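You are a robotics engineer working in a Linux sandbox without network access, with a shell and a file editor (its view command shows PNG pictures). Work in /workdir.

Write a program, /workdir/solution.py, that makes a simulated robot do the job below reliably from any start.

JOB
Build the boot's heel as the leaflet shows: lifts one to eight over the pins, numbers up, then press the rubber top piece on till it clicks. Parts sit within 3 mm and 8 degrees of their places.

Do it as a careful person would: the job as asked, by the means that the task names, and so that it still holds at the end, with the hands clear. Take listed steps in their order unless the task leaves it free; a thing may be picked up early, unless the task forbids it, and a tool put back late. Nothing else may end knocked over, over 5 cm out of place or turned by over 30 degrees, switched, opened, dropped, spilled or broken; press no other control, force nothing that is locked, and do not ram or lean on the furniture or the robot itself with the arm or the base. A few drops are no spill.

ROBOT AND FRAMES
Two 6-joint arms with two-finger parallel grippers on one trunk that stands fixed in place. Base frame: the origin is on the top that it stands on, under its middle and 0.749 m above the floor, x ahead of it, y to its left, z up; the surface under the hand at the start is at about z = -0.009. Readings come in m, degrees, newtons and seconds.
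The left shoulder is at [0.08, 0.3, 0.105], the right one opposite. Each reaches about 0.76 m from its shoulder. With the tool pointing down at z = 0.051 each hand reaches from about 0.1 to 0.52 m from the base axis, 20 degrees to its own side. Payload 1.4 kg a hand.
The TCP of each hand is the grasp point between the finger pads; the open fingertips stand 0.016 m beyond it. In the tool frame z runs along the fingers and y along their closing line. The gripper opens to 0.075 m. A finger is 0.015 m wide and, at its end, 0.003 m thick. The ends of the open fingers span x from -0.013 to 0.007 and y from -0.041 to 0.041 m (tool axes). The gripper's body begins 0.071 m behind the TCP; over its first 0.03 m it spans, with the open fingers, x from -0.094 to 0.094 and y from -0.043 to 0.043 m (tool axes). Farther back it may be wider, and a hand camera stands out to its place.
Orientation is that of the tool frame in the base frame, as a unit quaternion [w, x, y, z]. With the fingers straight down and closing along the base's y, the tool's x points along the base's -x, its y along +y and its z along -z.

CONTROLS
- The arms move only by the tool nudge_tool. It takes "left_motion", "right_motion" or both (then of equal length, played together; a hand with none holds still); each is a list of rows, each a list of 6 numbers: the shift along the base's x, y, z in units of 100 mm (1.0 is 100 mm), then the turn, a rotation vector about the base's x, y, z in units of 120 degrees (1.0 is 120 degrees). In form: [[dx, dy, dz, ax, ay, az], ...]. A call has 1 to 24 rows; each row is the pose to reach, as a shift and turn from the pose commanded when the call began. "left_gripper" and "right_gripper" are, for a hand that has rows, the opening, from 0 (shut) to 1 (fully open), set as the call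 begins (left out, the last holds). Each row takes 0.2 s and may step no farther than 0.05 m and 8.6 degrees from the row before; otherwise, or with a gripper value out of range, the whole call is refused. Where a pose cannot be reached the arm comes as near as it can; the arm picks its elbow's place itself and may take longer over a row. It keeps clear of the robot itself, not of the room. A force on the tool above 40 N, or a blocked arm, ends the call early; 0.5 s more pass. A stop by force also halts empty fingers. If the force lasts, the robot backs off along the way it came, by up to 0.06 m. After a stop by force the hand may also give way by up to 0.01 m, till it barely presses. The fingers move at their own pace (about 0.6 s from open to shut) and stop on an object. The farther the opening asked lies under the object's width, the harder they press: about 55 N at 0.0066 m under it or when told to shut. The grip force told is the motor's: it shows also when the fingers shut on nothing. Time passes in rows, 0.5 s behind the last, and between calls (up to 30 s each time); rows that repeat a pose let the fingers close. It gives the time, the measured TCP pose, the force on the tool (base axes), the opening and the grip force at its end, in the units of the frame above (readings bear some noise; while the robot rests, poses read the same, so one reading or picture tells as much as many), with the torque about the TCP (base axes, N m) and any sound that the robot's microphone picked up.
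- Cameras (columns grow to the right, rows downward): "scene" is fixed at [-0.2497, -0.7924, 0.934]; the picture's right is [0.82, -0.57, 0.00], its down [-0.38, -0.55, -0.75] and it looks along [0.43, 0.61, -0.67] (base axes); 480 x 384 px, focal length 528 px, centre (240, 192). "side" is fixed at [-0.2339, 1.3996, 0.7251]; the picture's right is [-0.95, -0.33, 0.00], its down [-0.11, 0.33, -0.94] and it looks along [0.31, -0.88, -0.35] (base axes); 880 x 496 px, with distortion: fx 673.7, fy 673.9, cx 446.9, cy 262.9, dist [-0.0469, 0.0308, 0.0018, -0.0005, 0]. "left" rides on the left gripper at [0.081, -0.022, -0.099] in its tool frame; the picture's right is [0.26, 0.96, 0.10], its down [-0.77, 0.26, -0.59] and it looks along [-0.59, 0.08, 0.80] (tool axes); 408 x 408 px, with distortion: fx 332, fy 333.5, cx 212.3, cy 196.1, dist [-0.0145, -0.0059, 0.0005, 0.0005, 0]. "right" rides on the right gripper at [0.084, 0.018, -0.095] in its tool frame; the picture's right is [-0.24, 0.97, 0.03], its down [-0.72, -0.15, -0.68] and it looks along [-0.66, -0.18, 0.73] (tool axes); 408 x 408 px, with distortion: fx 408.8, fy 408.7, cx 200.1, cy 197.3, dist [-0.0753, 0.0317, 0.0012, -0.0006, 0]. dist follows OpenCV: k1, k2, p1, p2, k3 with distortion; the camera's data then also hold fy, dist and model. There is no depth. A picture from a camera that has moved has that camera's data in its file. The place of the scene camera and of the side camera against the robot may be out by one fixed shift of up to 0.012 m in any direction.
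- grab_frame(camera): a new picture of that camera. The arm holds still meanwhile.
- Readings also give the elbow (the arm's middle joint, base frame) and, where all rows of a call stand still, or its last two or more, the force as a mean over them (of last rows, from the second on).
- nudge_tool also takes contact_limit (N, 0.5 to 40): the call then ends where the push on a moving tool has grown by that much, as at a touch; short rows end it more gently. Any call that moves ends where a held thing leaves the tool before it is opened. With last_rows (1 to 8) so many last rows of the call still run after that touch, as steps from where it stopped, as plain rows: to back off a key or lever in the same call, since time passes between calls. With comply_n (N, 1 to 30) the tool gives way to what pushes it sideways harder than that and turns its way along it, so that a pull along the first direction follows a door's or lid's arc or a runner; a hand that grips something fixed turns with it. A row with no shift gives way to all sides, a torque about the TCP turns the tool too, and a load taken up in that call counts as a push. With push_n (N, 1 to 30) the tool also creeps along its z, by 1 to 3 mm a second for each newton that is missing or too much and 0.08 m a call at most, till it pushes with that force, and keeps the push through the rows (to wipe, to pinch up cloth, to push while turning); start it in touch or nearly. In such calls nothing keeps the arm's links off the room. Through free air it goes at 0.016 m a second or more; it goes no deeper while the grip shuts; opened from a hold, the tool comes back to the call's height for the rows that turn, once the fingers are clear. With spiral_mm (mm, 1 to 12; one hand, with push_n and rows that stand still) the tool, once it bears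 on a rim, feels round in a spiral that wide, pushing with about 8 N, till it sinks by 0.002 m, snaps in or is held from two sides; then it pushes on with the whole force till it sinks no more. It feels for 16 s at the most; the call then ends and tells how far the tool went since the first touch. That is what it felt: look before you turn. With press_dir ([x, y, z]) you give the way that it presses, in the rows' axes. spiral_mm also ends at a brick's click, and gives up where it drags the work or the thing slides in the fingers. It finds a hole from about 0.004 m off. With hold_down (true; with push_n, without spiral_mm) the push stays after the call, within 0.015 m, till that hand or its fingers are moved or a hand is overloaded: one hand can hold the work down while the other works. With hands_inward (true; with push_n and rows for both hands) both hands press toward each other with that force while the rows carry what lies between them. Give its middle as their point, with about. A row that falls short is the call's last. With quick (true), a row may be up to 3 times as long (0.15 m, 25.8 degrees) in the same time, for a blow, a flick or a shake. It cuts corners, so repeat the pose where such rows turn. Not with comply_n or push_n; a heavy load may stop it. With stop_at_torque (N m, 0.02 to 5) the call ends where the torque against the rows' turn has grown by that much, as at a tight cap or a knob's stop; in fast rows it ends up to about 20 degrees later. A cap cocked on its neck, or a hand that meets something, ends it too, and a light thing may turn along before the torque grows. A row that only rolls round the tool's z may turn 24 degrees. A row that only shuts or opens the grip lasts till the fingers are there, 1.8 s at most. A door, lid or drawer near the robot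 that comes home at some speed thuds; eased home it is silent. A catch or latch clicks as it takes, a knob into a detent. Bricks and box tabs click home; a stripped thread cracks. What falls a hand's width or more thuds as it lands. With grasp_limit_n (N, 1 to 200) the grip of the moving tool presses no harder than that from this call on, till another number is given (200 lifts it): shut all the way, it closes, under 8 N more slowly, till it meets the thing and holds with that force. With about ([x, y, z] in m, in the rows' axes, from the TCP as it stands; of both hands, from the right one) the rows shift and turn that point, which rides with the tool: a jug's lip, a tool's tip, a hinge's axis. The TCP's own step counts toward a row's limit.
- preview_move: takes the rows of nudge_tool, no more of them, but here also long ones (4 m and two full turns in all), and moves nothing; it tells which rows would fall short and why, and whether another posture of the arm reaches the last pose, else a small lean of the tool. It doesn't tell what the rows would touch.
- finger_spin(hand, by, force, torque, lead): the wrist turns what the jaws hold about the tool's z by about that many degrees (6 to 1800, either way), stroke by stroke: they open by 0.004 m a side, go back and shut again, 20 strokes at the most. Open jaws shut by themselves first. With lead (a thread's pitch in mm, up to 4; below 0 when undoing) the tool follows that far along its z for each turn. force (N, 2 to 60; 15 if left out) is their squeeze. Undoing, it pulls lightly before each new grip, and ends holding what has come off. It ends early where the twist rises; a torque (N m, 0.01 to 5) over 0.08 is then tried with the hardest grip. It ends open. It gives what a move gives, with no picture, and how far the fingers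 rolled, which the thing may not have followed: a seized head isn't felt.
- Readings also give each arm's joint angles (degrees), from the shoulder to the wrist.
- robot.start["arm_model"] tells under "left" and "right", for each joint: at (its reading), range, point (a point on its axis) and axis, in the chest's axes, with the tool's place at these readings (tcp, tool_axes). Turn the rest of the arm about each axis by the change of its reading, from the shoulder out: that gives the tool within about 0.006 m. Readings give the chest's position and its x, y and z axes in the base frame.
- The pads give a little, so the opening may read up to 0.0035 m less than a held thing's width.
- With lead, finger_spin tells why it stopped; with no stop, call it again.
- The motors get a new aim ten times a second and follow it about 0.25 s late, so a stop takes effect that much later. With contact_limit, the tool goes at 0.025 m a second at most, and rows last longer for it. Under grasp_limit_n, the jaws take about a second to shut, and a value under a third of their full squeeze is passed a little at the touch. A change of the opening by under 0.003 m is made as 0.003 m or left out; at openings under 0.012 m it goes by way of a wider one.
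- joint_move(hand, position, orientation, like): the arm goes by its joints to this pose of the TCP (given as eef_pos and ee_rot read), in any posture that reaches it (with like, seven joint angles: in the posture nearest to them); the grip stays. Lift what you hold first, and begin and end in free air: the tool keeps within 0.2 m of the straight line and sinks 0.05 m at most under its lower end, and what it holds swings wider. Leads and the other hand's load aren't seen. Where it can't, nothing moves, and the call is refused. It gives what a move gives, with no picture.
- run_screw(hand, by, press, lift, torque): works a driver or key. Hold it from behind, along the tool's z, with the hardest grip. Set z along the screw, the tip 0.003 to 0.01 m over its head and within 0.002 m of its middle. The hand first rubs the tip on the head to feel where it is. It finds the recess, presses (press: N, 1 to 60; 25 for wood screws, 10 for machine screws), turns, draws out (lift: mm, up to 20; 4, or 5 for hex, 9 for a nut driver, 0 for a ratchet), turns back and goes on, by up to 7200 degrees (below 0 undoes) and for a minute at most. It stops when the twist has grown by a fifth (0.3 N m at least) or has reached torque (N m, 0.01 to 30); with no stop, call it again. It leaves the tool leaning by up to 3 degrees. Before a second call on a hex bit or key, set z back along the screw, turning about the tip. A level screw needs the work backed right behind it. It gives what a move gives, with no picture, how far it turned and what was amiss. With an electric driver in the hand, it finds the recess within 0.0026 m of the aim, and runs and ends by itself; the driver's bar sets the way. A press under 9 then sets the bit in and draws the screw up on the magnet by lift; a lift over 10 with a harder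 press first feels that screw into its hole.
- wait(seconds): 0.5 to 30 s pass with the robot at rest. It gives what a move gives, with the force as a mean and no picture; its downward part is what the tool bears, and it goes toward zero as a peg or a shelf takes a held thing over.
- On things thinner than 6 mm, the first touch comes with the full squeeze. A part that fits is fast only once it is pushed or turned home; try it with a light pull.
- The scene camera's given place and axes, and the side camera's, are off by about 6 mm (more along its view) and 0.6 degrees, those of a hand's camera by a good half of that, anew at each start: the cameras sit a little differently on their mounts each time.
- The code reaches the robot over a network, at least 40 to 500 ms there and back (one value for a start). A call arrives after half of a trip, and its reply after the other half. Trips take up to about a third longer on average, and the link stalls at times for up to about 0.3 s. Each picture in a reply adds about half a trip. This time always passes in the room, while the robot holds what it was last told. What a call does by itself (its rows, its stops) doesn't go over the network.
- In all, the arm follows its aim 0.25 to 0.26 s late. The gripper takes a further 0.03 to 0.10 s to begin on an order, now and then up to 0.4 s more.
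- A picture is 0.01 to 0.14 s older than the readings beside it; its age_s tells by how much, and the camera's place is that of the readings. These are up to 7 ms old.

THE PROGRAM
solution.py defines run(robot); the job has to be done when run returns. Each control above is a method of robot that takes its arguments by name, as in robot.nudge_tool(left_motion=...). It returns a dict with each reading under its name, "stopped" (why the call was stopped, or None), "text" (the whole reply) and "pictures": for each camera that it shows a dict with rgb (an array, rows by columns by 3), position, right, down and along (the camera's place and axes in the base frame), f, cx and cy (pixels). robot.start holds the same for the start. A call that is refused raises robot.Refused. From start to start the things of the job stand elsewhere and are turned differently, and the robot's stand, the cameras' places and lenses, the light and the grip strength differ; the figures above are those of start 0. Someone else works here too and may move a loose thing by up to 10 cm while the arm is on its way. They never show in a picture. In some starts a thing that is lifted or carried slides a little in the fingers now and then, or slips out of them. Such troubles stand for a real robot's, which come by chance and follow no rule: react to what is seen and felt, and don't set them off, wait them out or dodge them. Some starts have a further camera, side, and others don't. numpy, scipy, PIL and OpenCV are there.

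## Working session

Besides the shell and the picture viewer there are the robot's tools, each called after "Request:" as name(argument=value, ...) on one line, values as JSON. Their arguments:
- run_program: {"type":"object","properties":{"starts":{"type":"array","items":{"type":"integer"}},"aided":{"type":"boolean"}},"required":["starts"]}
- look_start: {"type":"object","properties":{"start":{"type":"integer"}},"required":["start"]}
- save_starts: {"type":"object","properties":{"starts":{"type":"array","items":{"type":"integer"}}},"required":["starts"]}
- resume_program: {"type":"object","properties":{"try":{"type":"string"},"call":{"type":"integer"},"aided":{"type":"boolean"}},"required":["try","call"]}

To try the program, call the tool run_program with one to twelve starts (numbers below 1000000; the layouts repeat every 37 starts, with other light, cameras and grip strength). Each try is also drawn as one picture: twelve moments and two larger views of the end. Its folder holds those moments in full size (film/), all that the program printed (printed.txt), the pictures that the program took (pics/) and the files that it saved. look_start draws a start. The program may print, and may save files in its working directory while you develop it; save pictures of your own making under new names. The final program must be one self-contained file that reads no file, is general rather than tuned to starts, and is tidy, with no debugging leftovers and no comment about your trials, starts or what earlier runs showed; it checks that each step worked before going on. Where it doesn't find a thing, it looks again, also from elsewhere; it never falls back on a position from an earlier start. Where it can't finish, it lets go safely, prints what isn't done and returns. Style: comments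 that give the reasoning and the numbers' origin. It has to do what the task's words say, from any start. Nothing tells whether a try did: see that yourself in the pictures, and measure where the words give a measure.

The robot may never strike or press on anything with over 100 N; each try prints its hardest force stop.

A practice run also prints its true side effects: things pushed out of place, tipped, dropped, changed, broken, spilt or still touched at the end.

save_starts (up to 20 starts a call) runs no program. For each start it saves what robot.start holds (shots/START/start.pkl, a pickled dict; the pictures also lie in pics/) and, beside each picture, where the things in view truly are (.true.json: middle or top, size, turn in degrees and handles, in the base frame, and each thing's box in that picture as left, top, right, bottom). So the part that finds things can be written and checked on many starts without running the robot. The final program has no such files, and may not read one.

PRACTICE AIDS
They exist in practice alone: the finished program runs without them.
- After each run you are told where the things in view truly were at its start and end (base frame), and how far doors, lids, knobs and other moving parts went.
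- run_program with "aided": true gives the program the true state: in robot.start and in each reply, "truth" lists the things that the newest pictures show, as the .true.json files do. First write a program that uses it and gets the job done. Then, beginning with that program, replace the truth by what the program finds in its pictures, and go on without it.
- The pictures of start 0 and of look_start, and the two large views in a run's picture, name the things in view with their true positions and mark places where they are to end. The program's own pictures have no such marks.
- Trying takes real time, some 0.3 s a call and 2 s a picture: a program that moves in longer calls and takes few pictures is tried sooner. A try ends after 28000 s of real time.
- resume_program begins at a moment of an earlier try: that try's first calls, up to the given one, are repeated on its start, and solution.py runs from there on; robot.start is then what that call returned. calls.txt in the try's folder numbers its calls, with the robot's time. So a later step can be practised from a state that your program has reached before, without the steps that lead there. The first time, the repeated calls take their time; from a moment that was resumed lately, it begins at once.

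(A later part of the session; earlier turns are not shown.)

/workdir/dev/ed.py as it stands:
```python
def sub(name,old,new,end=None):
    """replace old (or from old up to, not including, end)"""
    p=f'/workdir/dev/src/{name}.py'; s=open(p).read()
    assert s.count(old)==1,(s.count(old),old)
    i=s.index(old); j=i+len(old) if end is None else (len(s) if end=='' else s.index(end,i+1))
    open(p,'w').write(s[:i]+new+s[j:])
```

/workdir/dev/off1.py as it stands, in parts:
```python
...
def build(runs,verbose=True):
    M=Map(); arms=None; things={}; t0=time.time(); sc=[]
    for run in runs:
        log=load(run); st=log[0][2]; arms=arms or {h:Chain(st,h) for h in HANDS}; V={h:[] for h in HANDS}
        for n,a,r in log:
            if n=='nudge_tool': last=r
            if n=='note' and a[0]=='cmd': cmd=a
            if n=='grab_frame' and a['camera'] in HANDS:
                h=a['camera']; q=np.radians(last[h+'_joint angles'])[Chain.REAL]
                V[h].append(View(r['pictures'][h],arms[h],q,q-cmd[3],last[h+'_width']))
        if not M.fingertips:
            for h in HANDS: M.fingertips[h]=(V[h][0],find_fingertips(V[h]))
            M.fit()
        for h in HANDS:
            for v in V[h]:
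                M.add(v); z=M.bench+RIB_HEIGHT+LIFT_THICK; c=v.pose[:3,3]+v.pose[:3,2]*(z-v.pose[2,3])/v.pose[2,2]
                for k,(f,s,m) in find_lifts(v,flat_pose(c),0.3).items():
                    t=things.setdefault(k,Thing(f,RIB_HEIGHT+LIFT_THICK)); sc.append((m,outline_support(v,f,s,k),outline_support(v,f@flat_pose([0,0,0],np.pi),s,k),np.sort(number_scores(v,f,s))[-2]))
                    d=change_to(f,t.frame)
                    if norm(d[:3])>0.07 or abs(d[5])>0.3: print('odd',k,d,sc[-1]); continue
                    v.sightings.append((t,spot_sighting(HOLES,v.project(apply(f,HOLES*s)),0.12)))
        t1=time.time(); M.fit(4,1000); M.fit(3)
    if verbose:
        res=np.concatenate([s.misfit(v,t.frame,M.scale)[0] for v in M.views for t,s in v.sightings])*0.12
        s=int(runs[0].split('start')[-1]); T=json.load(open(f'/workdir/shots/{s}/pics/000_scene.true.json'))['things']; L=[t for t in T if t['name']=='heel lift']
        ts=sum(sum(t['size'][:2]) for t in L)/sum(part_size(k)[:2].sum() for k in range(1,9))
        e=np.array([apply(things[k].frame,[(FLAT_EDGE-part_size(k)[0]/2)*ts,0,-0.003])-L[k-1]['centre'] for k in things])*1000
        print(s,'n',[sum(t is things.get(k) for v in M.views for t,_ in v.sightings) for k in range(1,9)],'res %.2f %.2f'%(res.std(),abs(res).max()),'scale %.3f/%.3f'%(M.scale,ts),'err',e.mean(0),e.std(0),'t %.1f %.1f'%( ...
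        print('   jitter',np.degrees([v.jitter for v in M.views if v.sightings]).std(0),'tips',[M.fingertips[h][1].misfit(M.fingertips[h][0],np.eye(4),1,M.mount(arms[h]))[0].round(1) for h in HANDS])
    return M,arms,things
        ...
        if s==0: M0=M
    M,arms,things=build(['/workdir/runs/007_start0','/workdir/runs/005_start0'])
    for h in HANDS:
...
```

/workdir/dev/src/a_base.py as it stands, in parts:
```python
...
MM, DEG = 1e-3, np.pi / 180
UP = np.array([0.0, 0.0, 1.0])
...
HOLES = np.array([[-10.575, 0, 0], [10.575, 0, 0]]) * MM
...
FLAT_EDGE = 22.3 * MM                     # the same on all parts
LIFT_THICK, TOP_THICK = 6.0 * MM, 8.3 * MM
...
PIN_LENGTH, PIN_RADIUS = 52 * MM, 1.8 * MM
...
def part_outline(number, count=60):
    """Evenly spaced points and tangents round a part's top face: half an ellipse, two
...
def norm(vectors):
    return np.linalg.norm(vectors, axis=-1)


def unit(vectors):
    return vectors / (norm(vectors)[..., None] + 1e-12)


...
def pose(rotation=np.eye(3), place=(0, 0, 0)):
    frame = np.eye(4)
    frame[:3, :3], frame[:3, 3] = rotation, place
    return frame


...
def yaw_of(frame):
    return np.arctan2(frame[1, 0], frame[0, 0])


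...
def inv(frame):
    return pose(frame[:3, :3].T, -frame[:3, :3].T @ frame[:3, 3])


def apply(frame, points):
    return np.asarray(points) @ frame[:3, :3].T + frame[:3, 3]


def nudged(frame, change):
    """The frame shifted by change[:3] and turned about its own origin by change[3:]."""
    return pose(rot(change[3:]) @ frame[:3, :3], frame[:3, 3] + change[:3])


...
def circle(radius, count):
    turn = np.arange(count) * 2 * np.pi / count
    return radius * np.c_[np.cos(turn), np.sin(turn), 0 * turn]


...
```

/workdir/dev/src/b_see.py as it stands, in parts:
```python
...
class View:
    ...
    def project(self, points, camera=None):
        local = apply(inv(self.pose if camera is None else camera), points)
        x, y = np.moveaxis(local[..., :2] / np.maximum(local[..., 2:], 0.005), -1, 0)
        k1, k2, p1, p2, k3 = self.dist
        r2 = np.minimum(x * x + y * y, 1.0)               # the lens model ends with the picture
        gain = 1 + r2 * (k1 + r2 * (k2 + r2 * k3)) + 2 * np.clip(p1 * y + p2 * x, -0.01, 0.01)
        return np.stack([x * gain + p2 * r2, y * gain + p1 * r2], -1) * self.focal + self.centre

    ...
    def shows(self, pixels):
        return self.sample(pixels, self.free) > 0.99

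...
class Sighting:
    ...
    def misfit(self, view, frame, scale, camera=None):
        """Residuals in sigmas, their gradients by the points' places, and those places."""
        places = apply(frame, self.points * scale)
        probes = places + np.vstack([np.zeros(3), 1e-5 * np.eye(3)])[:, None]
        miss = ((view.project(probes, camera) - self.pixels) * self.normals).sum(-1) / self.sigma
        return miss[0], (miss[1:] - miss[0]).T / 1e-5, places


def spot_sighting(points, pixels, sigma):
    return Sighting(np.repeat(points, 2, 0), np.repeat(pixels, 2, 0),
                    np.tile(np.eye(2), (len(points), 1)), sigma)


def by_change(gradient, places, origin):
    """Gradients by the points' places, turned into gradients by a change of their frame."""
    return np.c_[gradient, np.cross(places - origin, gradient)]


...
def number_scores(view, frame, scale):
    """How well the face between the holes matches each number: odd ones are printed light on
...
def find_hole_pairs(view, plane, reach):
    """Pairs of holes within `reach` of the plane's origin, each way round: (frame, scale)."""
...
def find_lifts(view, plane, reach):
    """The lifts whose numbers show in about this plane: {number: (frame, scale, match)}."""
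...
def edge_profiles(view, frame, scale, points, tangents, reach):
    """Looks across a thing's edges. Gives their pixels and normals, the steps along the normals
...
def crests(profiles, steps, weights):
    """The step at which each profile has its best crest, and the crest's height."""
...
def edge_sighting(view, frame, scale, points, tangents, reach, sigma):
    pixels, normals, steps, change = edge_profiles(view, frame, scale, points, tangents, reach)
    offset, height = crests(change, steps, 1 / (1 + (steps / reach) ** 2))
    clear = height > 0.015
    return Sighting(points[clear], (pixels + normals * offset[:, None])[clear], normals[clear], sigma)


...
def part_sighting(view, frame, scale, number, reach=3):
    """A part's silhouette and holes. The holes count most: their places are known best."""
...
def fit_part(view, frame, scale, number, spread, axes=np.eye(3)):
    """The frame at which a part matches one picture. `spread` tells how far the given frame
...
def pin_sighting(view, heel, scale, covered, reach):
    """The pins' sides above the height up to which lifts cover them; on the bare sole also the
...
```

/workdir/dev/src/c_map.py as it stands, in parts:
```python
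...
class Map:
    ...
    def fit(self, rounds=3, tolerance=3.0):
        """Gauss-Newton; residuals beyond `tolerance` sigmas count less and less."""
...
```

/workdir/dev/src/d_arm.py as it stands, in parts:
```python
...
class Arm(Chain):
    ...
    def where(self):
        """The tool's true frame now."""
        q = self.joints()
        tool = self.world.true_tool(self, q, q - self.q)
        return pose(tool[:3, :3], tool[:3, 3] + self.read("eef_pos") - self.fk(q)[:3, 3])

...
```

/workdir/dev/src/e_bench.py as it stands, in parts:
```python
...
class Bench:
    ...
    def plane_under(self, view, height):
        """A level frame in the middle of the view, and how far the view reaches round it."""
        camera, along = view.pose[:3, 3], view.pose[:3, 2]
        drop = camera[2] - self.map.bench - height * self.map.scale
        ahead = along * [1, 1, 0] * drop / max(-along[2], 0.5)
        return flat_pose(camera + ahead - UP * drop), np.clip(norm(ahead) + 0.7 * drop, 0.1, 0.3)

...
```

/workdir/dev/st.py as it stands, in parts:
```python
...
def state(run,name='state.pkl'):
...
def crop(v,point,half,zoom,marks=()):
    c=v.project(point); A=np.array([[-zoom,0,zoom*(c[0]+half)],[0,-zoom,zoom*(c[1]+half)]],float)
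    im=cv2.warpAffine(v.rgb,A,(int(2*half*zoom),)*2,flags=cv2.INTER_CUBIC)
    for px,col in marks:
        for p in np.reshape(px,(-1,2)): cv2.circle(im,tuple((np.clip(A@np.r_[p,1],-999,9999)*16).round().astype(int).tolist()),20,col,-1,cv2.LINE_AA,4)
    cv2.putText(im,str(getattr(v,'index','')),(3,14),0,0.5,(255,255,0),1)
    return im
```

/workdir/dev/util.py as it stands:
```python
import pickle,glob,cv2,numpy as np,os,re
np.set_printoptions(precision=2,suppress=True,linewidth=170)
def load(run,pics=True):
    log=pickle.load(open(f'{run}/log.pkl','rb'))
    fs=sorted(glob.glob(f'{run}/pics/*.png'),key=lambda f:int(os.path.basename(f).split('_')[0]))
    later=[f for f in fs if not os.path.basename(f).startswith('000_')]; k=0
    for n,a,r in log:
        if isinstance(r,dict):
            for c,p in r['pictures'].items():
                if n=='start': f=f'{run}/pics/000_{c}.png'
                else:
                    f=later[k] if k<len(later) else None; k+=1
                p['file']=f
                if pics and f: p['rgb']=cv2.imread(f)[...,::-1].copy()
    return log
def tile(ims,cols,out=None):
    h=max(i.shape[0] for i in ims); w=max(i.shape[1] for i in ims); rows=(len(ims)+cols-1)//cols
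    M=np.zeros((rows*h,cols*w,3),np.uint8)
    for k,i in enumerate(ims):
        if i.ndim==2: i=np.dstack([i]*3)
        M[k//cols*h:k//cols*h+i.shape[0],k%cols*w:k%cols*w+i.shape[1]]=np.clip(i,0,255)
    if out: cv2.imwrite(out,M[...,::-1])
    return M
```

```bash
cd /workdir; cat $(ls -d runs/* | tail -1)/trace.txt | tr -s ' '
```

```text
1 right 180 0 op 54.7 True
 v36 held [-0.6 -0.6 0.8] [-0.7 -0.7 0.8] sup 0.75 F [0 0 2] w 52.5
 v37 held [-1.4 -0.8 1.5] [-0.8 -0.8 0.8] sup 0.81 F [ 0 -1 -4] w 52.5
1 right 180 24 op 54.5 False
 v41 held [-0.6 -0.9 1.8] [ 0.1 -0.2 -0.2] sup 0.75 F [ 1 -1 2] w 52.5
 v42 held [-0.8 -0.9 2.1] [-0.3 -0.3 -0.3] sup 0.78 F [ 0 0 -2] w 52.5
 v43 held [-0.7 -0.5 1.5] [ 0.3 0.4 -0.1] sup 0.93 heel [ 0.9 -1.2 63.1] [ 0.3 -0.5 -0.3] F [7 7 6] w 52.5
 v44 held [-0.6 -0.5 1.4] [ 0.3 0.4 -0.1] sup 0.93 heel [ 0.5 -0.1 61.5] [-0.3 -0.3 -0.2] F [4 3 4] w 52.5
 v45 held [-0.7 -0.5 1.4] [ 0.2 0.4 -0. ] sup 0.95 heel [-0.4 -0.9 62.3] [-0.3 0.1 -0. ] F [5 6 4] w 52.5
 v46 held [ 0.4 -0.9 1.2] [-0.1 -0.5 0.2] sup 0.61 heel [ 0.3 -0.7 53. ] [-0.3 1.7 0.2] F [6 5 7] w 52.5
 v47 held [-1.1 -0.7 1.4] [-0. 6. -0.1] sup 0.96 heel [-1.6 -1.4 51.1] [2.5 0.1 0.4] F [ 1 0 18] w 52.5
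2 left 0 24 op 52.4 False
 v51 held [-1.1 0.8 0.5] [ 0.4 1.3 -0.9] sup 0.70 F [-2 1 2] w 50.8
 v52 held [-1. 0.8 0.4] [-0. 1.7 -0.5] sup 0.69 F [ 3 0 -3] w 50.8
 v53 held [-1.7 0.8 0.5] [ 0.2 0.1 -0.1] sup 0.93 heel [ 0.4 -0.6 62.1] [-0.1 -1.8 -0.2] F [ 4 -2 3] w 50.8
 v54 held [-1.5 0.7 0.1] [ 0. 0.3 -0.3] sup 0.92 heel [-0.4 -0.5 61.9] [-0. 0.1 -0. ] F [ 6 -4 3] w 50.8
 v55 held [-1.5 0.7 0.2] [ 0. 0.2 -0.3] sup 0.91 heel [ 0.9 -0.4 62. ] [ 0.3 -0.4 0. ] F [ 2 -2 2] w 50.8
 v56 held [-1.3 0.7 -0. ] [ 0. 0.3 -0.2] sup 0.92 heel [ 2. 1.6 56.3] [ 1.5 -1.1 -0.2] F [ 4 -2 5] w 50.8
 v57 held [-1.6 0.7 0. ] [-0.2 2.4 -0.4] sup 0.90 heel [ 8.1 0.7 54.8] [ 6.3 -3.5 -0.4] F [-1 2 19] w 50.8
3 right 180 24 op 50.3 False
 v61 held [-0.2 -0.3 0.7] [-0.4 -0.6 -1.2] sup 0.65 F [ 2 -2 3] w 48.6
 v62 held [-0.5 -0.5 1. ] [-0.6 -0.6 -1.8] sup 0.62 F [-1 -1 -3] w 48.6
 v63 held [-3.2 -1.7 4.4] [-1.5 -1.3 -1.5] sup 0.60 heel [-3.9 0.5 60.2] [-1.1 0.5 0.3] F [5 5 4] w 48.6
 v64 held [-5.7 -2.2 7.4] [-0.6 -1.9 -2.4] sup 0.57 heel [-3.4 0.1 61.5] [0.9 0.6 0.3] F [4 3 3] w 48.6
 v65 held [-7.2 -2.4 9.2] [-2.3 -2.2 -3.1] sup 0.55 heel [-2. -0.1 61.4] [-1.2 0.2 1.1] F [4 5 3] w 48.6
 v66 held [-7.7 -2.6 9.8] [-0.8 -3.1 -2.2] sup 0.60 heel [-2.6 -0.7 50. ] [-0.4 1.4 -0. ] F [3 4 3] w 48.6
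 v67 held [-9.3 -3. 11.8] [-2.2 -3. -2.5] sup 0.51 heel [-6.2 -0.4 47.2] [0.1 4.6 1. ] F [ 2 1 13] w 48.6
4 left 0 24 op 48.2 False
it is no longer where it was
```

```bash
cd /workdir/dev && export OMP_NUM_THREADS=1 && rm -f /tmp/o.png && cat > held.py <<'E'
from st import *
b,V=state(sys.argv[1]); M=b.map; ims=[]
for i in map(int,sys.argv[2:]):
    v=V[i]; f=v.tool@v.held; sg=part_sighting(v,f,M.scale,v.number)
    ims.append(crop(v,f[:3,3],115,2.2,[(sg.pixels,(255,0,255)),(v.project(apply(f,np.vstack([sg.points,HOLES])*M.scale)),(0,0,255)),(v.project(apply(b.heel.frame,(HOLES+UP*PIN_LENGTH)*M.scale)),(0,255,0))]))
print(M.scale); tile(ims,3,'/tmp/o.png')
E
python3 held.py 010_start0 41 45 47 55 57 63
```

```text
0.9860361537877311
```

View /tmp/o.png

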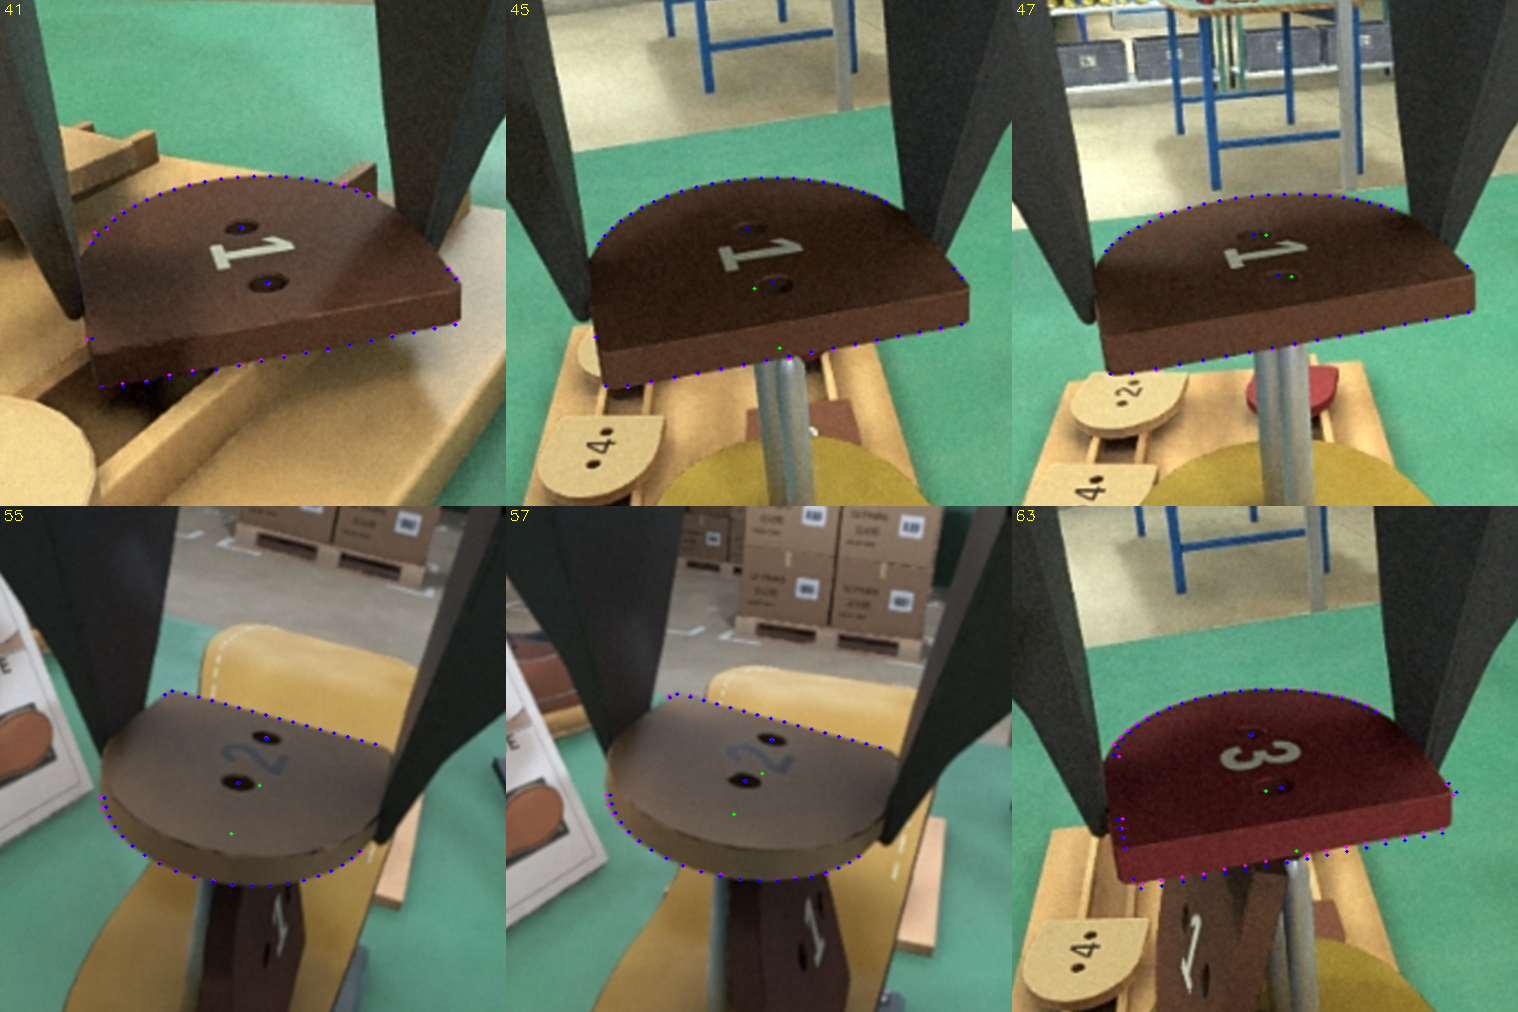

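```bash
cd /workdir/dev && export OMP_NUM_THREADS=1 && rm -f /tmp/o.png && cat > /tmp/t.py <<'E'
import sys; sys.path.insert(0,'/workdir/dev')
from st import *
b,V=state('010_start0'); M=b.map; ims=[]
old={i:V[i].sightings for i in(43,44,45)}
for v in V[43:]: v.sightings=[]; v.jitter=np.zeros(6)
M.fit(5); H=b.heel.frame; print(H[:3,3]*1000,M.scale)
for v in V[28:34]+V[34:36]+V[38:41]: print(v.index,v.hand,v.q/DEG,v.lag/DEG,v.jitter/DEG)
for i in(43,44,45):
    v=V[i]; print(i,v.q/DEG,v.lag/DEG); sg=old[i][0][1]
    ims.append(crop(v,apply(H,UP*0.035),50,4,[(sg.pixels,(255,0,255)),(v.project(apply(H,np.vstack([sg.points,HOLES+UP*PIN_LENGTH])*M.scale)),(0,0,255))]))
v=V[30]; sg=v.sightings[0][1]; ims.append(crop(v,apply(H,UP*0.028),66,3,[(sg.pixels,(255,0,255)),(v.project(apply(H,np.vstack([sg.points,HOLES+UP*PIN_LENGTH])*M.scale)),(0,0,255))]))
tile(ims,4,'/tmp/o.png')
E
python3 /tmp/t.py | tr -s ' '
```

```text
[304.96 24.06 117.5 ] 0.9896682760855683
28 right [ 65.58 13.14 74.91 74.74 114.49 53.5 ] [-0.23 -0.88 1.18 0.22 0.4 -0.57] [-0.08 0. 0.01 0. 0.02 0.01]
29 right [53.58 13.06 73. 74.65 89.64 0.83] [0.31 0.68 0.55 0.17 0.56 0.52] [-0.03 0. -0.01 -0.02 0.01 0.01]
30 right [ 45.21 19.59 62.35 84.74 73.67 -50.95] [ 0.23 -0.45 0.4 -0.55 0.48 0.46] [ 0.11 -0. 0.01 0.02 -0.03 -0.02]
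31 left [ 39.81 8.66 75.86 82.31 75.1 -52.09] [-0.23 -0.77 1.02 0.24 -0.55 0.32] [ 0.01 0. 0. 0. -0. -0. ]
32 left [49.18 3.3 82.44 73.21 91.64 0.15] [-0.05 0.52 -0.29 0.51 -0.36 -0.09] [ 0.01 -0.01 -0.01 -0.01 0. -0.01]
33 left [ 57.07 11.19 72.22 81.93 107.22 50.76] [-0.25 -0.88 1.1 -0.97 -0.57 -0.63] [-0. -0. 0. 0.01 0. 0. ]
34 right [-17.32 -22.99 136.8 66.65 89.64 69.8 ] [-0.41 -0.03 -0.27 0.41 -0.51 0.3 ] [-0.02 -0.01 -0.02 -0.02 0. 0.01]
35 right [-17.23 -20.64 141.95 58.43 90.15 69.04] [-0.03 -0.07 -0.59 0.56 -0.71 -0.68] [ 0.06 0. 0.01 0.01 -0.02 -0.01]
38 right [-12.71 -15.57 132.85 64.95 90.48 43.6 ] [ 0.3 0.39 0.65 -0.63 -0.28 0.01] [ 0.01 -0.01 -0.01 0.01 0.01 -0.01]
39 right [ 8.81 -32.11 138.97 63.22 110.93 63.4 ] [-0.18 0.75 -0.83 0.61 -0.56 -0.17] [ 0.02 0.01 0.02 0.02 -0.03 0. ]
40 right [ 9.32 -31.58 146.42 54.73 111.86 63.68] [-0.1 0.09 -0.48 0.65 -0.43 -0.07] [-0.03 0. -0.01 -0.01 0. 0.01]
43 [ 50.54 20.67 64.74 72.53 78.44 -25.14] [-0.3 0.76 -0.23 0.49 0.35 0.39]
44 [ 50.04 21.03 64.68 72.4 77.66 -25.36] [-0.28 1.27 -0.65 0.77 0.45 0.52]
45 [ 50.15 20.84 64.8 72.18 77.45 -25.5 ] [-0.27 0.94 -0.55 0.67 0.38 0.58]
```

View /tmp/o.png

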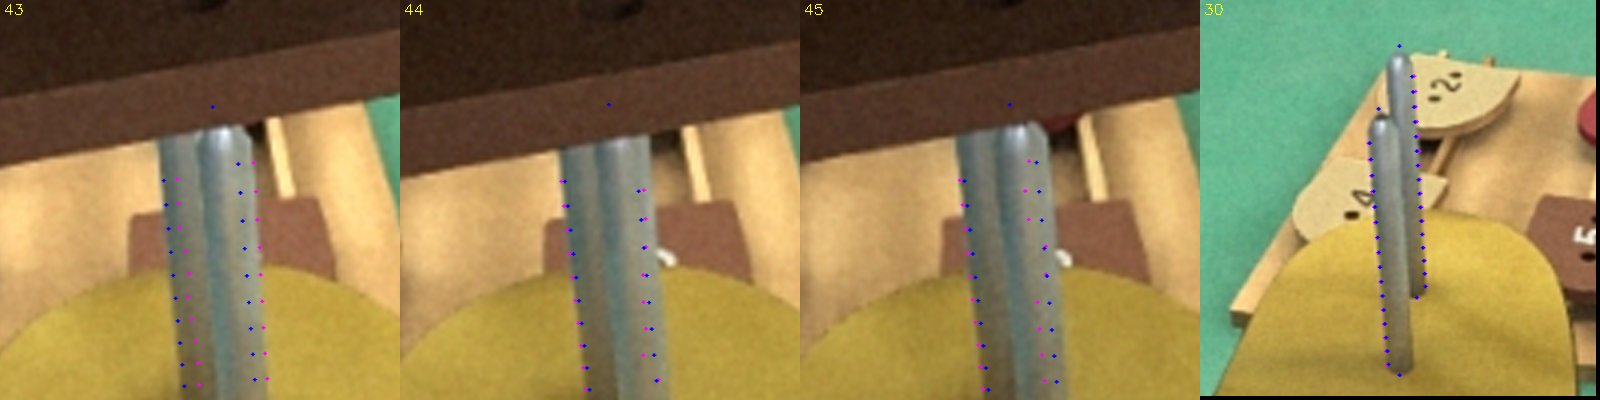

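```bash
cd /workdir/dev && export OMP_NUM_THREADS=1 && rm -f /tmp/o.png && cat > /tmp/t.py <<'E'
import sys; sys.path.insert(0,'/workdir/dev')
from st import *
b,V=state('010_start0'); M=b.map; ims=[]
for v in V[43:]: v.sightings=[]; v.jitter=np.zeros(6)
M.fit(5); H=b.heel.frame
for i in(45,46,48):
    v=V[i]; P=np.vstack([HOLES+UP*z for z in np.linspace(0,PIN_LENGTH,6)]); v.rgb=(255*(v.rgb/255)**0.6).astype(np.uint8)
    ims.append(crop(v,apply(H,UP*0.04),110,2.3,[(v.project(apply(H,P*M.scale)),(0,0,255))]+[(v.project(apply(b.parts[k].frame,HOLES*M.scale)),(255,0,255)) for k in(5,7)]))
tile(ims,3,'/tmp/o.png')
log=load('/workdir/runs/010_start0',False); k=0
for i,(n,a,r) in enumerate(log):
    if n=='grab_frame': k+=1
    elif 43<=k<=48: print(i,k,len(a['right_motion']),np.array(r['right_eef_pos'])*1000,r['right_wrist_force'])
E
python3 /tmp/t.py | tr -s ' '
```

```text
117 43 24 [305.7 17. 207.5] [-3.2, -5.0, -3.6]
118 43 9 [307.1 23. 193.2] [3.9, 2.4, 2.9]
119 43 9 [308.3 23.1 193.7] [4.6, 4.2, 3.2]
120 43 9 [308.2 23.3 192.6] [4.6, 3.9, 3.4]
121 43 9 [306.9 23.2 193.8] [6.8, 7.1, 6.5]
123 44 9 [308.9 23.2 191.7] [4.5, 3.0, 3.5]
125 45 9 [309.1 23. 193. ] [4.5, 3.7, 3.3]
126 45 9 [308.6 23.2 192.9] [4.3, 3.5, 3.3]
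127 45 9 [308. 24.1 192.9] [4.9, 2.4, 2.6]
128 45 9 [308.3 23.1 191.6] [4.9, 4.0, 3.6]
129 45 9 [308.9 24.3 193. ] [4.2, 4.0, 3.3]
130 45 9 [308.1 24.4 192.6] [5.4, 6.4, 4.0]
132 46 7 [307.8 24.6 183.9] [5.5, 5.0, 7.0]
134 47 12 [307. 24.8 181.4] [0.6, -0.3, 17.7]
136 48 5 [306. 23.6 144.6] [0.7, 0.8, 3.4]
137 48 9 [307.8 24.3 211.2] [-3.9, -5.0, -5.1]
```

View /tmp/o.png

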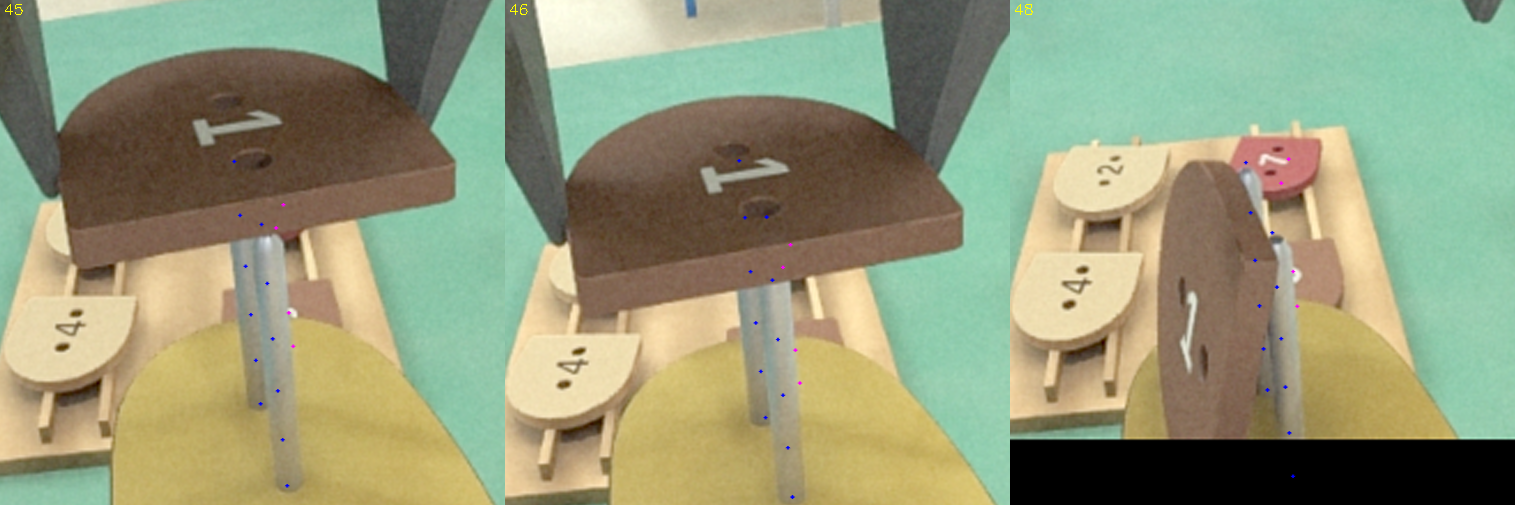

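```bash
cd /workdir/dev && export OMP_NUM_THREADS=1 && rm -f /tmp/o.png && cat > /tmp/t.py <<'E'
import sys; sys.path.insert(0,'/workdir/dev')
from off1 import *
M,arms,things=build(['/workdir/runs/007_start0','/workdir/runs/005_start0'],False); print(M.scale)
np.set_printoptions(precision=2,linewidth=220); ims=[]
for k in range(1,9):
    t=things[k]; P,T=part_outline(k,60); N=np.cross(T,UP); far=[[] for _ in P]; th=[]; acc=0; w=0
    for v in M.views[28:]:
        if not any(x is t for x,_ in v.sightings) or norm(v.pose[:3,3]-t.frame[:3,3])>0.26: continue
        tw=unit(apply(inv(t.frame),v.pose[:3,3])-P*M.scale); fc=(N*tw).sum(1)
        px,nr,st,ch=edge_profiles(v,t.frame,M.scale,P,T,4); o,h=crests(ch,st,1/(1+(st/4)**2))
        g=((v.project(apply(t.frame,(P+N*MM)*M.scale))-px)*nr).sum(1)
        for i in np.where((fc<-0.03)&(h>0.03))[0]: far[i].append(o[i]/g[i])
        px2,nr2,st,ch=edge_profiles(v,t.frame,M.scale,P-UP*0.0058,T,3); o2,h2=crests(ch,st,1/(1+(st/4)**2))
        gz=((px2-px)*nr).sum(1)/5.8; ok=(fc>0.55)&(h>0.02)&(h2>0.03); th+=list((5.8+(o2-o)/gz)[ok])
    r=np.array([np.median(x) if len(x)>1 else np.nan for x in far]); Q=(P+N*r[:,None]*MM)*1000
    print(k,'thick %.2f'%np.median(th),' '.join('%.0f'%(x*10) if x==x else '.' for x in r))
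    fl=Q[(N[:,0]>0.99)]; bk=Q[(N[:,0]<-0.98)]; print('     flat %.2f'%np.nanmedian(fl[:,0]),'back %.2f'%np.nanmin(bk[:,0]),'half',np.nanmax(Q[:,1]).round(2),np.nanmin(Q[:,1]).round(2))
E
python3 /tmp/t.py 2>&1 | grep -v Warn | tail -20
```

```text
  return _methods._mean(a, axis=axis, dtype=dtype,
  ret = ret.dtype.type(ret / rcount)
odd 8 [ 0.01 -0.07  0.    0.    0.    0.05] (np.float64(0.8871307969093323), np.float64(0.6836845089664391), np.float64(0.6001328115915899), np.float64(0.8520557284355164))
0.9816293525774074
1 thick nan 2 1 3 2 3 3 3 2 2 4 -0 -0 -1 -1 1 0 1 0 1 1 2 1 3 2 3 3 3 3 2 3 3 3 2 1 0 -0 -5 -2 1 -0 -1 -1 -2 -5 -4 -0 -1 -1 -1 -1 -1 -1 -5 -1 0 1 1 1 2 3
     flat 22.17 back -35.02 half 27.35 -27.4
2 thick nan 2 1 1 -1 2 3 2 . 1 -0 -0 -1 -2 -0 1 -0 1 1 1 0 1 0 1 0 1 1 1 1 2 2 2 1 1 0 -1 -1 -8 -4 -4 -3 -2 -1 -2 -1 -1 -1 -1 -1 -1 -3 -3 -2 -9 -1 -1 1 2 2 2 2
     flat 22.15 back -33.43 half 26.25 -26.28
3 thick nan 2 2 2 2 3 2 2 1 2 0 1 -0 1 -0 -0 -1 0 1 1 1 3 2 3 2 5 4 4 . . . . . . . . . -4 -2 -1 -5 -2 -1 -2 -2 -2 -5 -4 -3 -2 -2 -2 -3 -3 1 1 1 2 2 2 3
     flat 22.09 back -31.65 half 25.32 -24.83
4 thick nan 2 1 2 0 2 2 2 -1 -0 -1 -0 -0 -0 -2 -1 -0 -1 1 2 1 0 -0 -0 1 1 1 1 1 2 2 2 2 2 2 1 1 -6 -4 -3 -3 -3 -3 -2 -2 -2 -2 -2 -2 -3 -2 -3 -3 -1 1 0 1 1 2 2 2
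     flat 22.05 back -29.93 half 24.21 -24.26
5 thick nan . . 4 . . . . . . . 2 0 2 1 3 -1 -1 8 4 1 1 2 1 2 1 1 1 1 2 1 1 1 1 1 1 -1 -5 -3 -3 0 -6 -3 -1 1 1 -1 -1 1 -2 0 -2 -5 . . . . . . . .
     flat 22.16 back -28.63 half 22.65 -23.16
6 thick nan -0 0 0 3 0 -1 -0 1 -0 -1 -1 -0 0 1 -0 -1 0 1 1 2 . . . . . . . . . . . . . . . . -4 -4 -3 -2 -2 -3 -3 -3 -3 -2 -2 -1 -2 -2 -2 -4 1 1 1 1 1 1 1 1
     flat 22.06 back -26.86 half 22.07 -19.5
7 thick 4.98 . . . . . . . . . . . . . 0 -0 1 1 1 1 10 0 1 2 2 2 1 1 1 2 2 2 1 1 1 1 -7 -5 -4 -3 -2 -2 -0 5 -3 -3 -2 -1 -1 -2 -2 -0 . . . . . . . . .
     flat 22.08 back -25.18 half 18.6 -21.06
8 thick nan 1 2 2 -0 1 -0 0 1 -0 -0 -1 -0 . -0 1 0 1 1 2 1 1 2 2 2 1 1 1 1 2 2 2 2 2 1 1 -5 -3 -4 -2 -1 -3 -3 -3 -3 -2 -1 -2 -1 -2 -1 -4 -1 2 3 2 2 2 2 2 1
     flat 22.09 back -23.49 half 20.11 -20.06
```

```bash
cd /workdir && sed -n '130,135p' runs/010_start0/calls.txt | cut -c1-150; cat > solution.py <<'E'
import numpy as np
def run(robot):
    def show(r,t=False): print((np.array(r['right_eef_pos'])*1000).round(1),r['right_wrist_force'],r['stopped'],r['time_s'],r['text'][:400] if t else '')
    for k,rad in enumerate((1.5,3,4,4)):
        a=np.arange(1,17)*np.pi/4
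        rows=[[rad*np.cos(x)/100,rad*np.sin(x)/100,-0.03*(i+1)/16,0,0,0] for i,x in enumerate(a)]+[[0,0,-0.03,0,0,0]]*2
        show(robot.nudge_tool(right_motion=rows))
    robot.grab_frame(camera='right')
    show(robot.nudge_tool(right_motion=[[0]*6]*3,push_n=8,spiral_mm=4,press_dir=[0,0,-1]),True)
    robot.grab_frame(camera='right')
    show(robot.nudge_tool(right_motion=[[0]*6]*3))
    show(robot.nudge_tool(right_motion=[[0]*6]*5,right_gripper=1))
    robot.grab_frame(camera='right')
E
```

```text
130 262.6 s nudge_tool
131 262.9 s grab_frame
132 265.5 s nudge_tool
133 265.9 s grab_frame
134 269.4 s nudge_tool
135 269.8 s grab_frame
```

Request:
resume_program(try="010_start0", call=132)

```text
start 0: the program ran to its end; ended at 307 s after 10 calls; force stops 0; side effects: none; picture: runs/011_start0/film.png
truly, at the start (base frame, m): heel lift middle [0.218, -0.31, 0.011], turned 93.0 degrees; heel lift middle [0.338, 0.285, 0.011], turned 59.0 degrees; heel lift middle [0.321, -0.249, 0.011], turned -119.0 degrees; heel lift middle [0.303, 0.211, 0.011], turned 60.0 degrees; heel lift middle [0.378, 0.176, 0.011], turned 69.0 degrees; heel lift middle [0.293, -0.335, 0.011], turned -110.0 degrees; heel lift middle [0.411, 0.256, 0.011], turned 55.0 degrees; heel lift middle [0.234, -0.238, 0.011], turned 54.0 degrees; rubber top piece middle [0.153, 0.173, -0.004], turned 57.0 degrees; ribbed board middle [0.362, 0.234, 0.0], turned -111.0 degrees; ribbed board middle [0.265, -0.286, 0.0], turned -103.0 degrees; sneaker middle [0.55, -0.458, 0.038], turned 57.0 degrees; heel leaflet middle [0.568, -0.099, 0.122], turned -113.0 degrees; sealed cement tin middle [0.795, 0.199, 0.058], turned 54.0 degrees
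truly, at the end (base frame, m): heel lift middle [0.312, 0.034, 0.116], turned -102.0 degrees; heel lift middle [0.338, 0.285, 0.011], turned 59.0 degrees; heel lift middle [0.321, -0.249, 0.011], turned -119.0 degrees; heel lift middle [0.303, 0.211, 0.011], turned 60.0 degrees; heel lift middle [0.378, 0.176, 0.011], turned 69.0 degrees; heel lift middle [0.293, -0.335, 0.011], turned -110.0 degrees; heel lift middle [0.411, 0.256, 0.011], turned 55.0 degrees; heel lift middle [0.234, -0.238, 0.011], turned 54.0 degrees; rubber top piece middle [0.153, 0.173, -0.004], turned 57.0 degrees; ribbed board middle [0.362, 0.234, 0.0], turned -111.0 degrees; heel leaflet middle [0.568, -0.099, 0.122], turned -113.0 degrees; ribbed board middle [0.265, -0.286, 0.0], turned -103.0 degrees
[307.8  24.4 183.3] [3.0, 1.5, 3.0] None 270.0 
[307.1  25.8 183.5] [0.5, -0.6, 1.5] None 274.4 
[308.1  26.9 183.6] [-0.9, -0.3, 2.4] None 278.9 
[308.5  27.1 183.5] [-1.7, -2.2, 1.7] None 283.4 
[310.4  27.5 133.8] [-0.3, -0.2, 0.6] stopped in row 3 (right hand): it sank and bears again, or is held from two sides; the commanded pose is now the measured one 301.9 time_s: 301.9
left_eef_pos: [0.2587, 0.4541, 0.3456]
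left_ee_rot: [-0.107, 0.918, -0.066, 0.376]
left_wrist_force: [0.1, 0.5, 0.7]
left_mean force: [1.21, 1.1, 2.58]
left_torque: [-0.02, -0.02, 0.03]
left_width: 0.0749
left_grip_force: 0.1
left_joint angles: [-70.1, -24.5, 0.0, 91.4, 84.6, 52.3, 111.6]
left_elbow: [0.03, 0.2162, 0.3452]
right_eef_pos: [0.3104, 0.0275, 0.1338]
right_ee_rot: [0.189,
[310.3  27.6 133.8] [0.2, -0.3, 0.8] None 303.9 
[310.5  27.5 133.8] [0.1, 0.7, 1.8] None 306.0
```

```bash
cd /workdir/dev && export OMP_NUM_THREADS=1 && python3 - <<'E'
from ed import sub
sub('a_base','FLAT_EDGE = 22.3','FLAT_EDGE = 22.1')
sub('a_base','(57.25 - 1.63','(57.05 - 1.63')
sub('a_base','width / 2 - 0.35 * MM','width / 2 - 0.17 * MM')
sub('a_base','ends 0.35 mm inside','ends 0.17 mm inside')
sub('a_base','''    ring = np.vstack([back, [FLAT_EDGE - MM, -end], [FLAT_EDGE, MM - end], [FLAT_EDGE, end - MM],
                      [FLAT_EDGE - MM, end], back[:1]])''','''    corner = np.array([[FLAT_EDGE - 1.5 * MM, -end], [FLAT_EDGE, 1.5 * MM - end]])
    ring = np.vstack([back, corner, corner[::-1] * [1, -1], back[:1]])''')
sub('a_base','= 6.0 * MM, 8.3','= 5.7 * MM, 8.3')
sub('a_base','52 * MM, 1.8 * MM','50.5 * MM, 2.0 * MM')
sub('a_base','SEAT_HEIGHT = 126','SEAT_HEIGHT = 124')
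E
cat > /tmp/t.py <<'E'
import sys; sys.path.insert(0,'/workdir/dev')
from st import *
log=load('/workdir/runs/010_start0',False)
print(set(l for n,a,r in log[1:] if n=='nudge_tool' for l in r['text'].split('\n') if not re.match('(left|right|time|chest)',l)),list(log[132][2]))
b,V=state('010_start0'); M=b.map
def rep(t):
    v=V[45]; print(t,'scale %.3f'%M.scale,'seat %.1f'%((b.heel.frame[2,3]-M.bench)/M.scale*1000),'tips in cam45',apply(inv(v.pose)@b.heel.frame,UP*0.05)*1000,'mount',M.errors['right'][30:33]*1000,'yaw %.1f'%(yaw_of(b.heel.frame)/DEG))
for v in V[41:]:
    if hasattr(v,'held'): v.sightings=[]; v.jitter=np.zeros(6)
M.fit(5); rep('as run')
b.stacked=0
for v in V[28:34]: v.sightings=[(b.heel,pin_sighting(v,b.heel.frame,M.scale,0,4))]
M.fit(5); rep('r=2')
for v in V[28:34]:
    for k,t in b.parts.items():
        if k<9 and v.shows(v.project(t.frame[:3,3])):
            f=find_lifts(v,t.frame,0.04); print('   ',v.index,k,list(f),end='')
            for kk,(fr,s,_) in f.items(): v.sightings.append((t,spot_sighting(HOLES,v.project(apply(fr,HOLES*s)),0.3)))
M.fit(5,30); M.fit(); rep('\nfar')
for v in V[:28]:
    if v.shows(v.project(apply(b.heel.frame,np.vstack([HOLES,HOLES+UP*0.05])))).all(): v.sightings.append((b.heel,pin_sighting(v,b.heel.frame,M.scale,0,4)))
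M.fit(5); rep('survey pins')
for i in(36,37,41,42,43,44,45,51,52,53,54,55,61,62,63,64):
    v=V[i]; v.free[:]=1; h=V[61 if i>61 else i].held; f=v.tool@h; n=v.number; P,T=part_outline(n); N=np.cross(T,UP); th=5.7
    for it in range(8):
        near=(N*(apply(inv(f),v.pose[:3,3])-P)).sum(1)>0; ok=abs(P[:,0])>9*MM
        sg=edge_sighting(v,f,M.scale,np.vstack([P[ok],P[near&ok]-UP*th*MM]),np.vstack([T[ok],T[near&ok]]),4,1)
        m,g,pl=sg.misfit(v,f,M.scale); w=(1+(m/0.7)**2)**-.5; J=np.c_[by_change(g,pl,f[:3,3]),-(g@f[:3,2])*(sg.points[:,2]<0)*MM]*w[:,None]
        d=-np.linalg.lstsq(J,m*w,rcond=None)[0]; f=nudged(f,d[:6]); th+=d[6]
    print(i,n,'th %.2f'%th,'in tool',(inv(v.tool)@f)[:3,3]*1000,'dist %.1f (was %.1f)'%(norm(f[:3,3]-v.pose[:3,3])*1000,norm((v.tool@h)[:3,3]-v.pose[:3,3])*1000),'z %.1f'%((f[2,3]-M.bench)/M.scale*1000),'res %.2f'%np.median(abs(m)))
E
python3 /tmp/t.py | tr -s ' '
```

```text
{'heard: thud'} ['stopped', 'text', 'time_s', 'left_eef_pos', 'left_ee_rot', 'left_wrist_force', 'left_torque', 'left_width', 'left_grip_force', 'left_joint angles', 'left_elbow', 'right_eef_pos', 'right_ee_rot', 'right_wrist_force', 'right_torque', 'right_width', 'right_grip_force', 'right_joint angles', 'right_elbow', "right joints allow a turn about the tool's z of", 'chest position', 'chest axes', 'pictures']
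as run scale 0.986 seat 125.1 tips in cam45 [ 4.41 -16.99 146.11] mount [6.01 1.95 1.6 ] yaw -101.8
r=2 scale 0.985 seat 124.2 tips in cam45 [ 4.05 -17.45 147.1 ] mount [5.81 2. 1.36] yaw -101.5
 29 7 [7] 29 5 [5] 30 7 [7] 30 5 [5] 31 8 [] 31 6 [] 32 8 [8] 32 6 [] 33 5 [5]
far scale 0.984 seat 123.3 tips in cam45 [ 3.75 -17.89 147.82] mount [5.65 2.02 1.25] yaw -101.4
survey pins scale 0.984 seat 123.2 tips in cam45 [ 3.8 -17.89 147.84] mount [5.73 2.09 1.31] yaw -101.2
36 1 th 5.12 in tool [ 0.41 -0.26 8.01] dist 137.7 (was 139.0) z 21.9 res 0.12
37 1 th 5.03 in tool [ 0.21 -0.25 8.25] dist 138.0 (was 140.0) z 60.3 res 0.10
41 1 th 5.23 in tool [ 1.56 -0.43 11.87] dist 139.8 (was 142.8) z 21.8 res 0.16
42 1 th 5.70 in tool [ 0.75 -0.4 12.47] dist 140.8 (was 143.2) z 59.7 res 0.14
43 1 th 5.92 in tool [ 0.44 -0.44 12.72] dist 141.2 (was 142.6) z 189.0 res 0.06
44 1 th 5.92 in tool [ 0.45 -0.46 12.69] dist 141.2 (was 142.5) z 187.2 res 0.06
45 1 th 5.93 in tool [ 0.43 -0.48 12.72] dist 141.2 (was 142.5) z 188.1 res 0.07
51 2 th 5.04 in tool [-0.03 0.28 8.06] dist 138.0 (was 141.3) z 22.9 res 0.18
52 2 th 5.59 in tool [-0.28 0.37 8.15] dist 138.2 (was 141.2) z 59.4 res 0.30
53 2 th 5.79 in tool [-0.81 0.46 8.73] dist 139.0 (was 141.7) z 187.7 res 0.21
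54 2 th 5.79 in tool [-0.75 0.43 8.63] dist 138.9 (was 141.3) z 187.9 res 0.23
55 2 th 5.80 in tool [-0.81 0.48 8.73] dist 139.0 (was 141.3) z 188.4 res 0.16
61 3 th 5.90 in tool [-2.63 -0.43 12.6 ] dist 143.1 (was 140.9) z 21.8 res 0.11
62 3 th 5.82 in tool [-2.47 -0.34 12.45] dist 142.8 (was 140.9) z 58.9 res 0.09
63 3 th 5.81 in tool [-2.34 -0.33 12.3 ] dist 142.6 (was 140.9) z 187.2 res 0.09
64 3 th 5.78 in tool [-2.33 -0.33 12.29] dist 142.6 (was 140.9) z 190.4 res 0.10
```

```bash
cd /workdir/dev && export OMP_NUM_THREADS=1 && rm -f /tmp/o.png && cat > /tmp/t.py <<'E'
import sys; sys.path.insert(0,'/workdir/dev')
from st import *
b,V=state('010_start0'); M=b.map; ims=[]
for i in(40,60,69):
    v=V[i]; im=v.rgb.copy()
    for t,sg in v.sightings:
        for p in sg.pixels[::2]: cv2.circle(im,tuple(p.round().astype(int).tolist()),1,(0,255,255))
    ims.append(im[::-1,::-1]); print(v.lag/DEG,[(f[:3,3].round(3),round(s,2),number_scores(v,f,s)) for f,s in find_hole_pairs(v,*b.plane_under(v,0.022))] if i==69 else '')
b,V=state('009_start14'); v=V[31]; f=fit_part(v,b.parts[9].frame,b.map.scale,9,[5*MM]*3+[DEG,DEG,9*DEG]); v.rgb=(255*(v.rgb/255)**0.6).astype(np.uint8)
P=part_outline(9)[0]; ims.append(crop(v,f[:3,3],51,4,[(v.project(apply(f,np.vstack([P,P-UP*TOP_THICK])*b.map.scale)),(255,0,0))]))
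tile(ims,4,'/tmp/o.png')
E
python3 /tmp/t.py | tr -s ' '
```

```text
[-0.1 0.09 -0.48 0.65 -0.43 -0.07] 
[-0.28 -0.34 -0.43 0.46 0.34 0.2 ] 
[-0.3 -0.36 -0.65 0.84 -0.58 0.26] [(array([0.3 , 0.21, 0.01]), np.float64(0.98), array([-0.42, 0.56, -0.46, 0.45, -0.54, 0.57, -0.43, 0.62])), (array([0.3 , 0.21, 0.01]), np.float64(0.98), array([-0.26, 0.4 , -0.58, 0.91, -0.49, 0.6 , -0.39, 0.65])), (array([0.29, 0.19, 0.01]), np.float64(1.21), array([ 0.35, -0.34, 0.38, -0.34, 0.46, -0.44, 0.19, -0.41])), (array([0.37, 0.18, 0.01]), np.float64(0.98), array([ 0.54, -0.57, 0.7 , -0.45, 0.9 , -0.83, 0.4 , -0.75])), (array([0.37, 0.18, 0.01]), np.float64(0.98), array([ 0.53, -0.6 , 0.72, -0.48, 0.79, -0.77, 0.5 , -0.74])), (array([0.4 , 0.24, 0.01]), np.float64(1.15), array([ 0.2 , -0.1 , 0.08, -0.08, 0.12, -0.11, 0.23, -0.1 ])), (array([0.29, 0.17, 0.01]), np.float64(0.94), array([ 0.08, 0.06, -0.14, 0.03, -0.13, 0.01, -0.2 , 0.08])), (array([0.29, 0.19, 0.01]), np.float64(1.21), array([ 0.25, -0.25, 0.37, -0.39, 0.43, -0.4 , 0.33, -0.42])), (array([0.29, 0.17, 0.01]), np.float64(0.94), array([-0.06, -0. , 0.06, 0.1 , -0.12, 0.23, 0.12, 0.11])), (array([0.4 , 0.24, 0.01]), np.float64(1.15), array([ 0.17, -0.13, 0.13, -0.24, 0.03, -0.09, 0.15, -0.06]))]
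```

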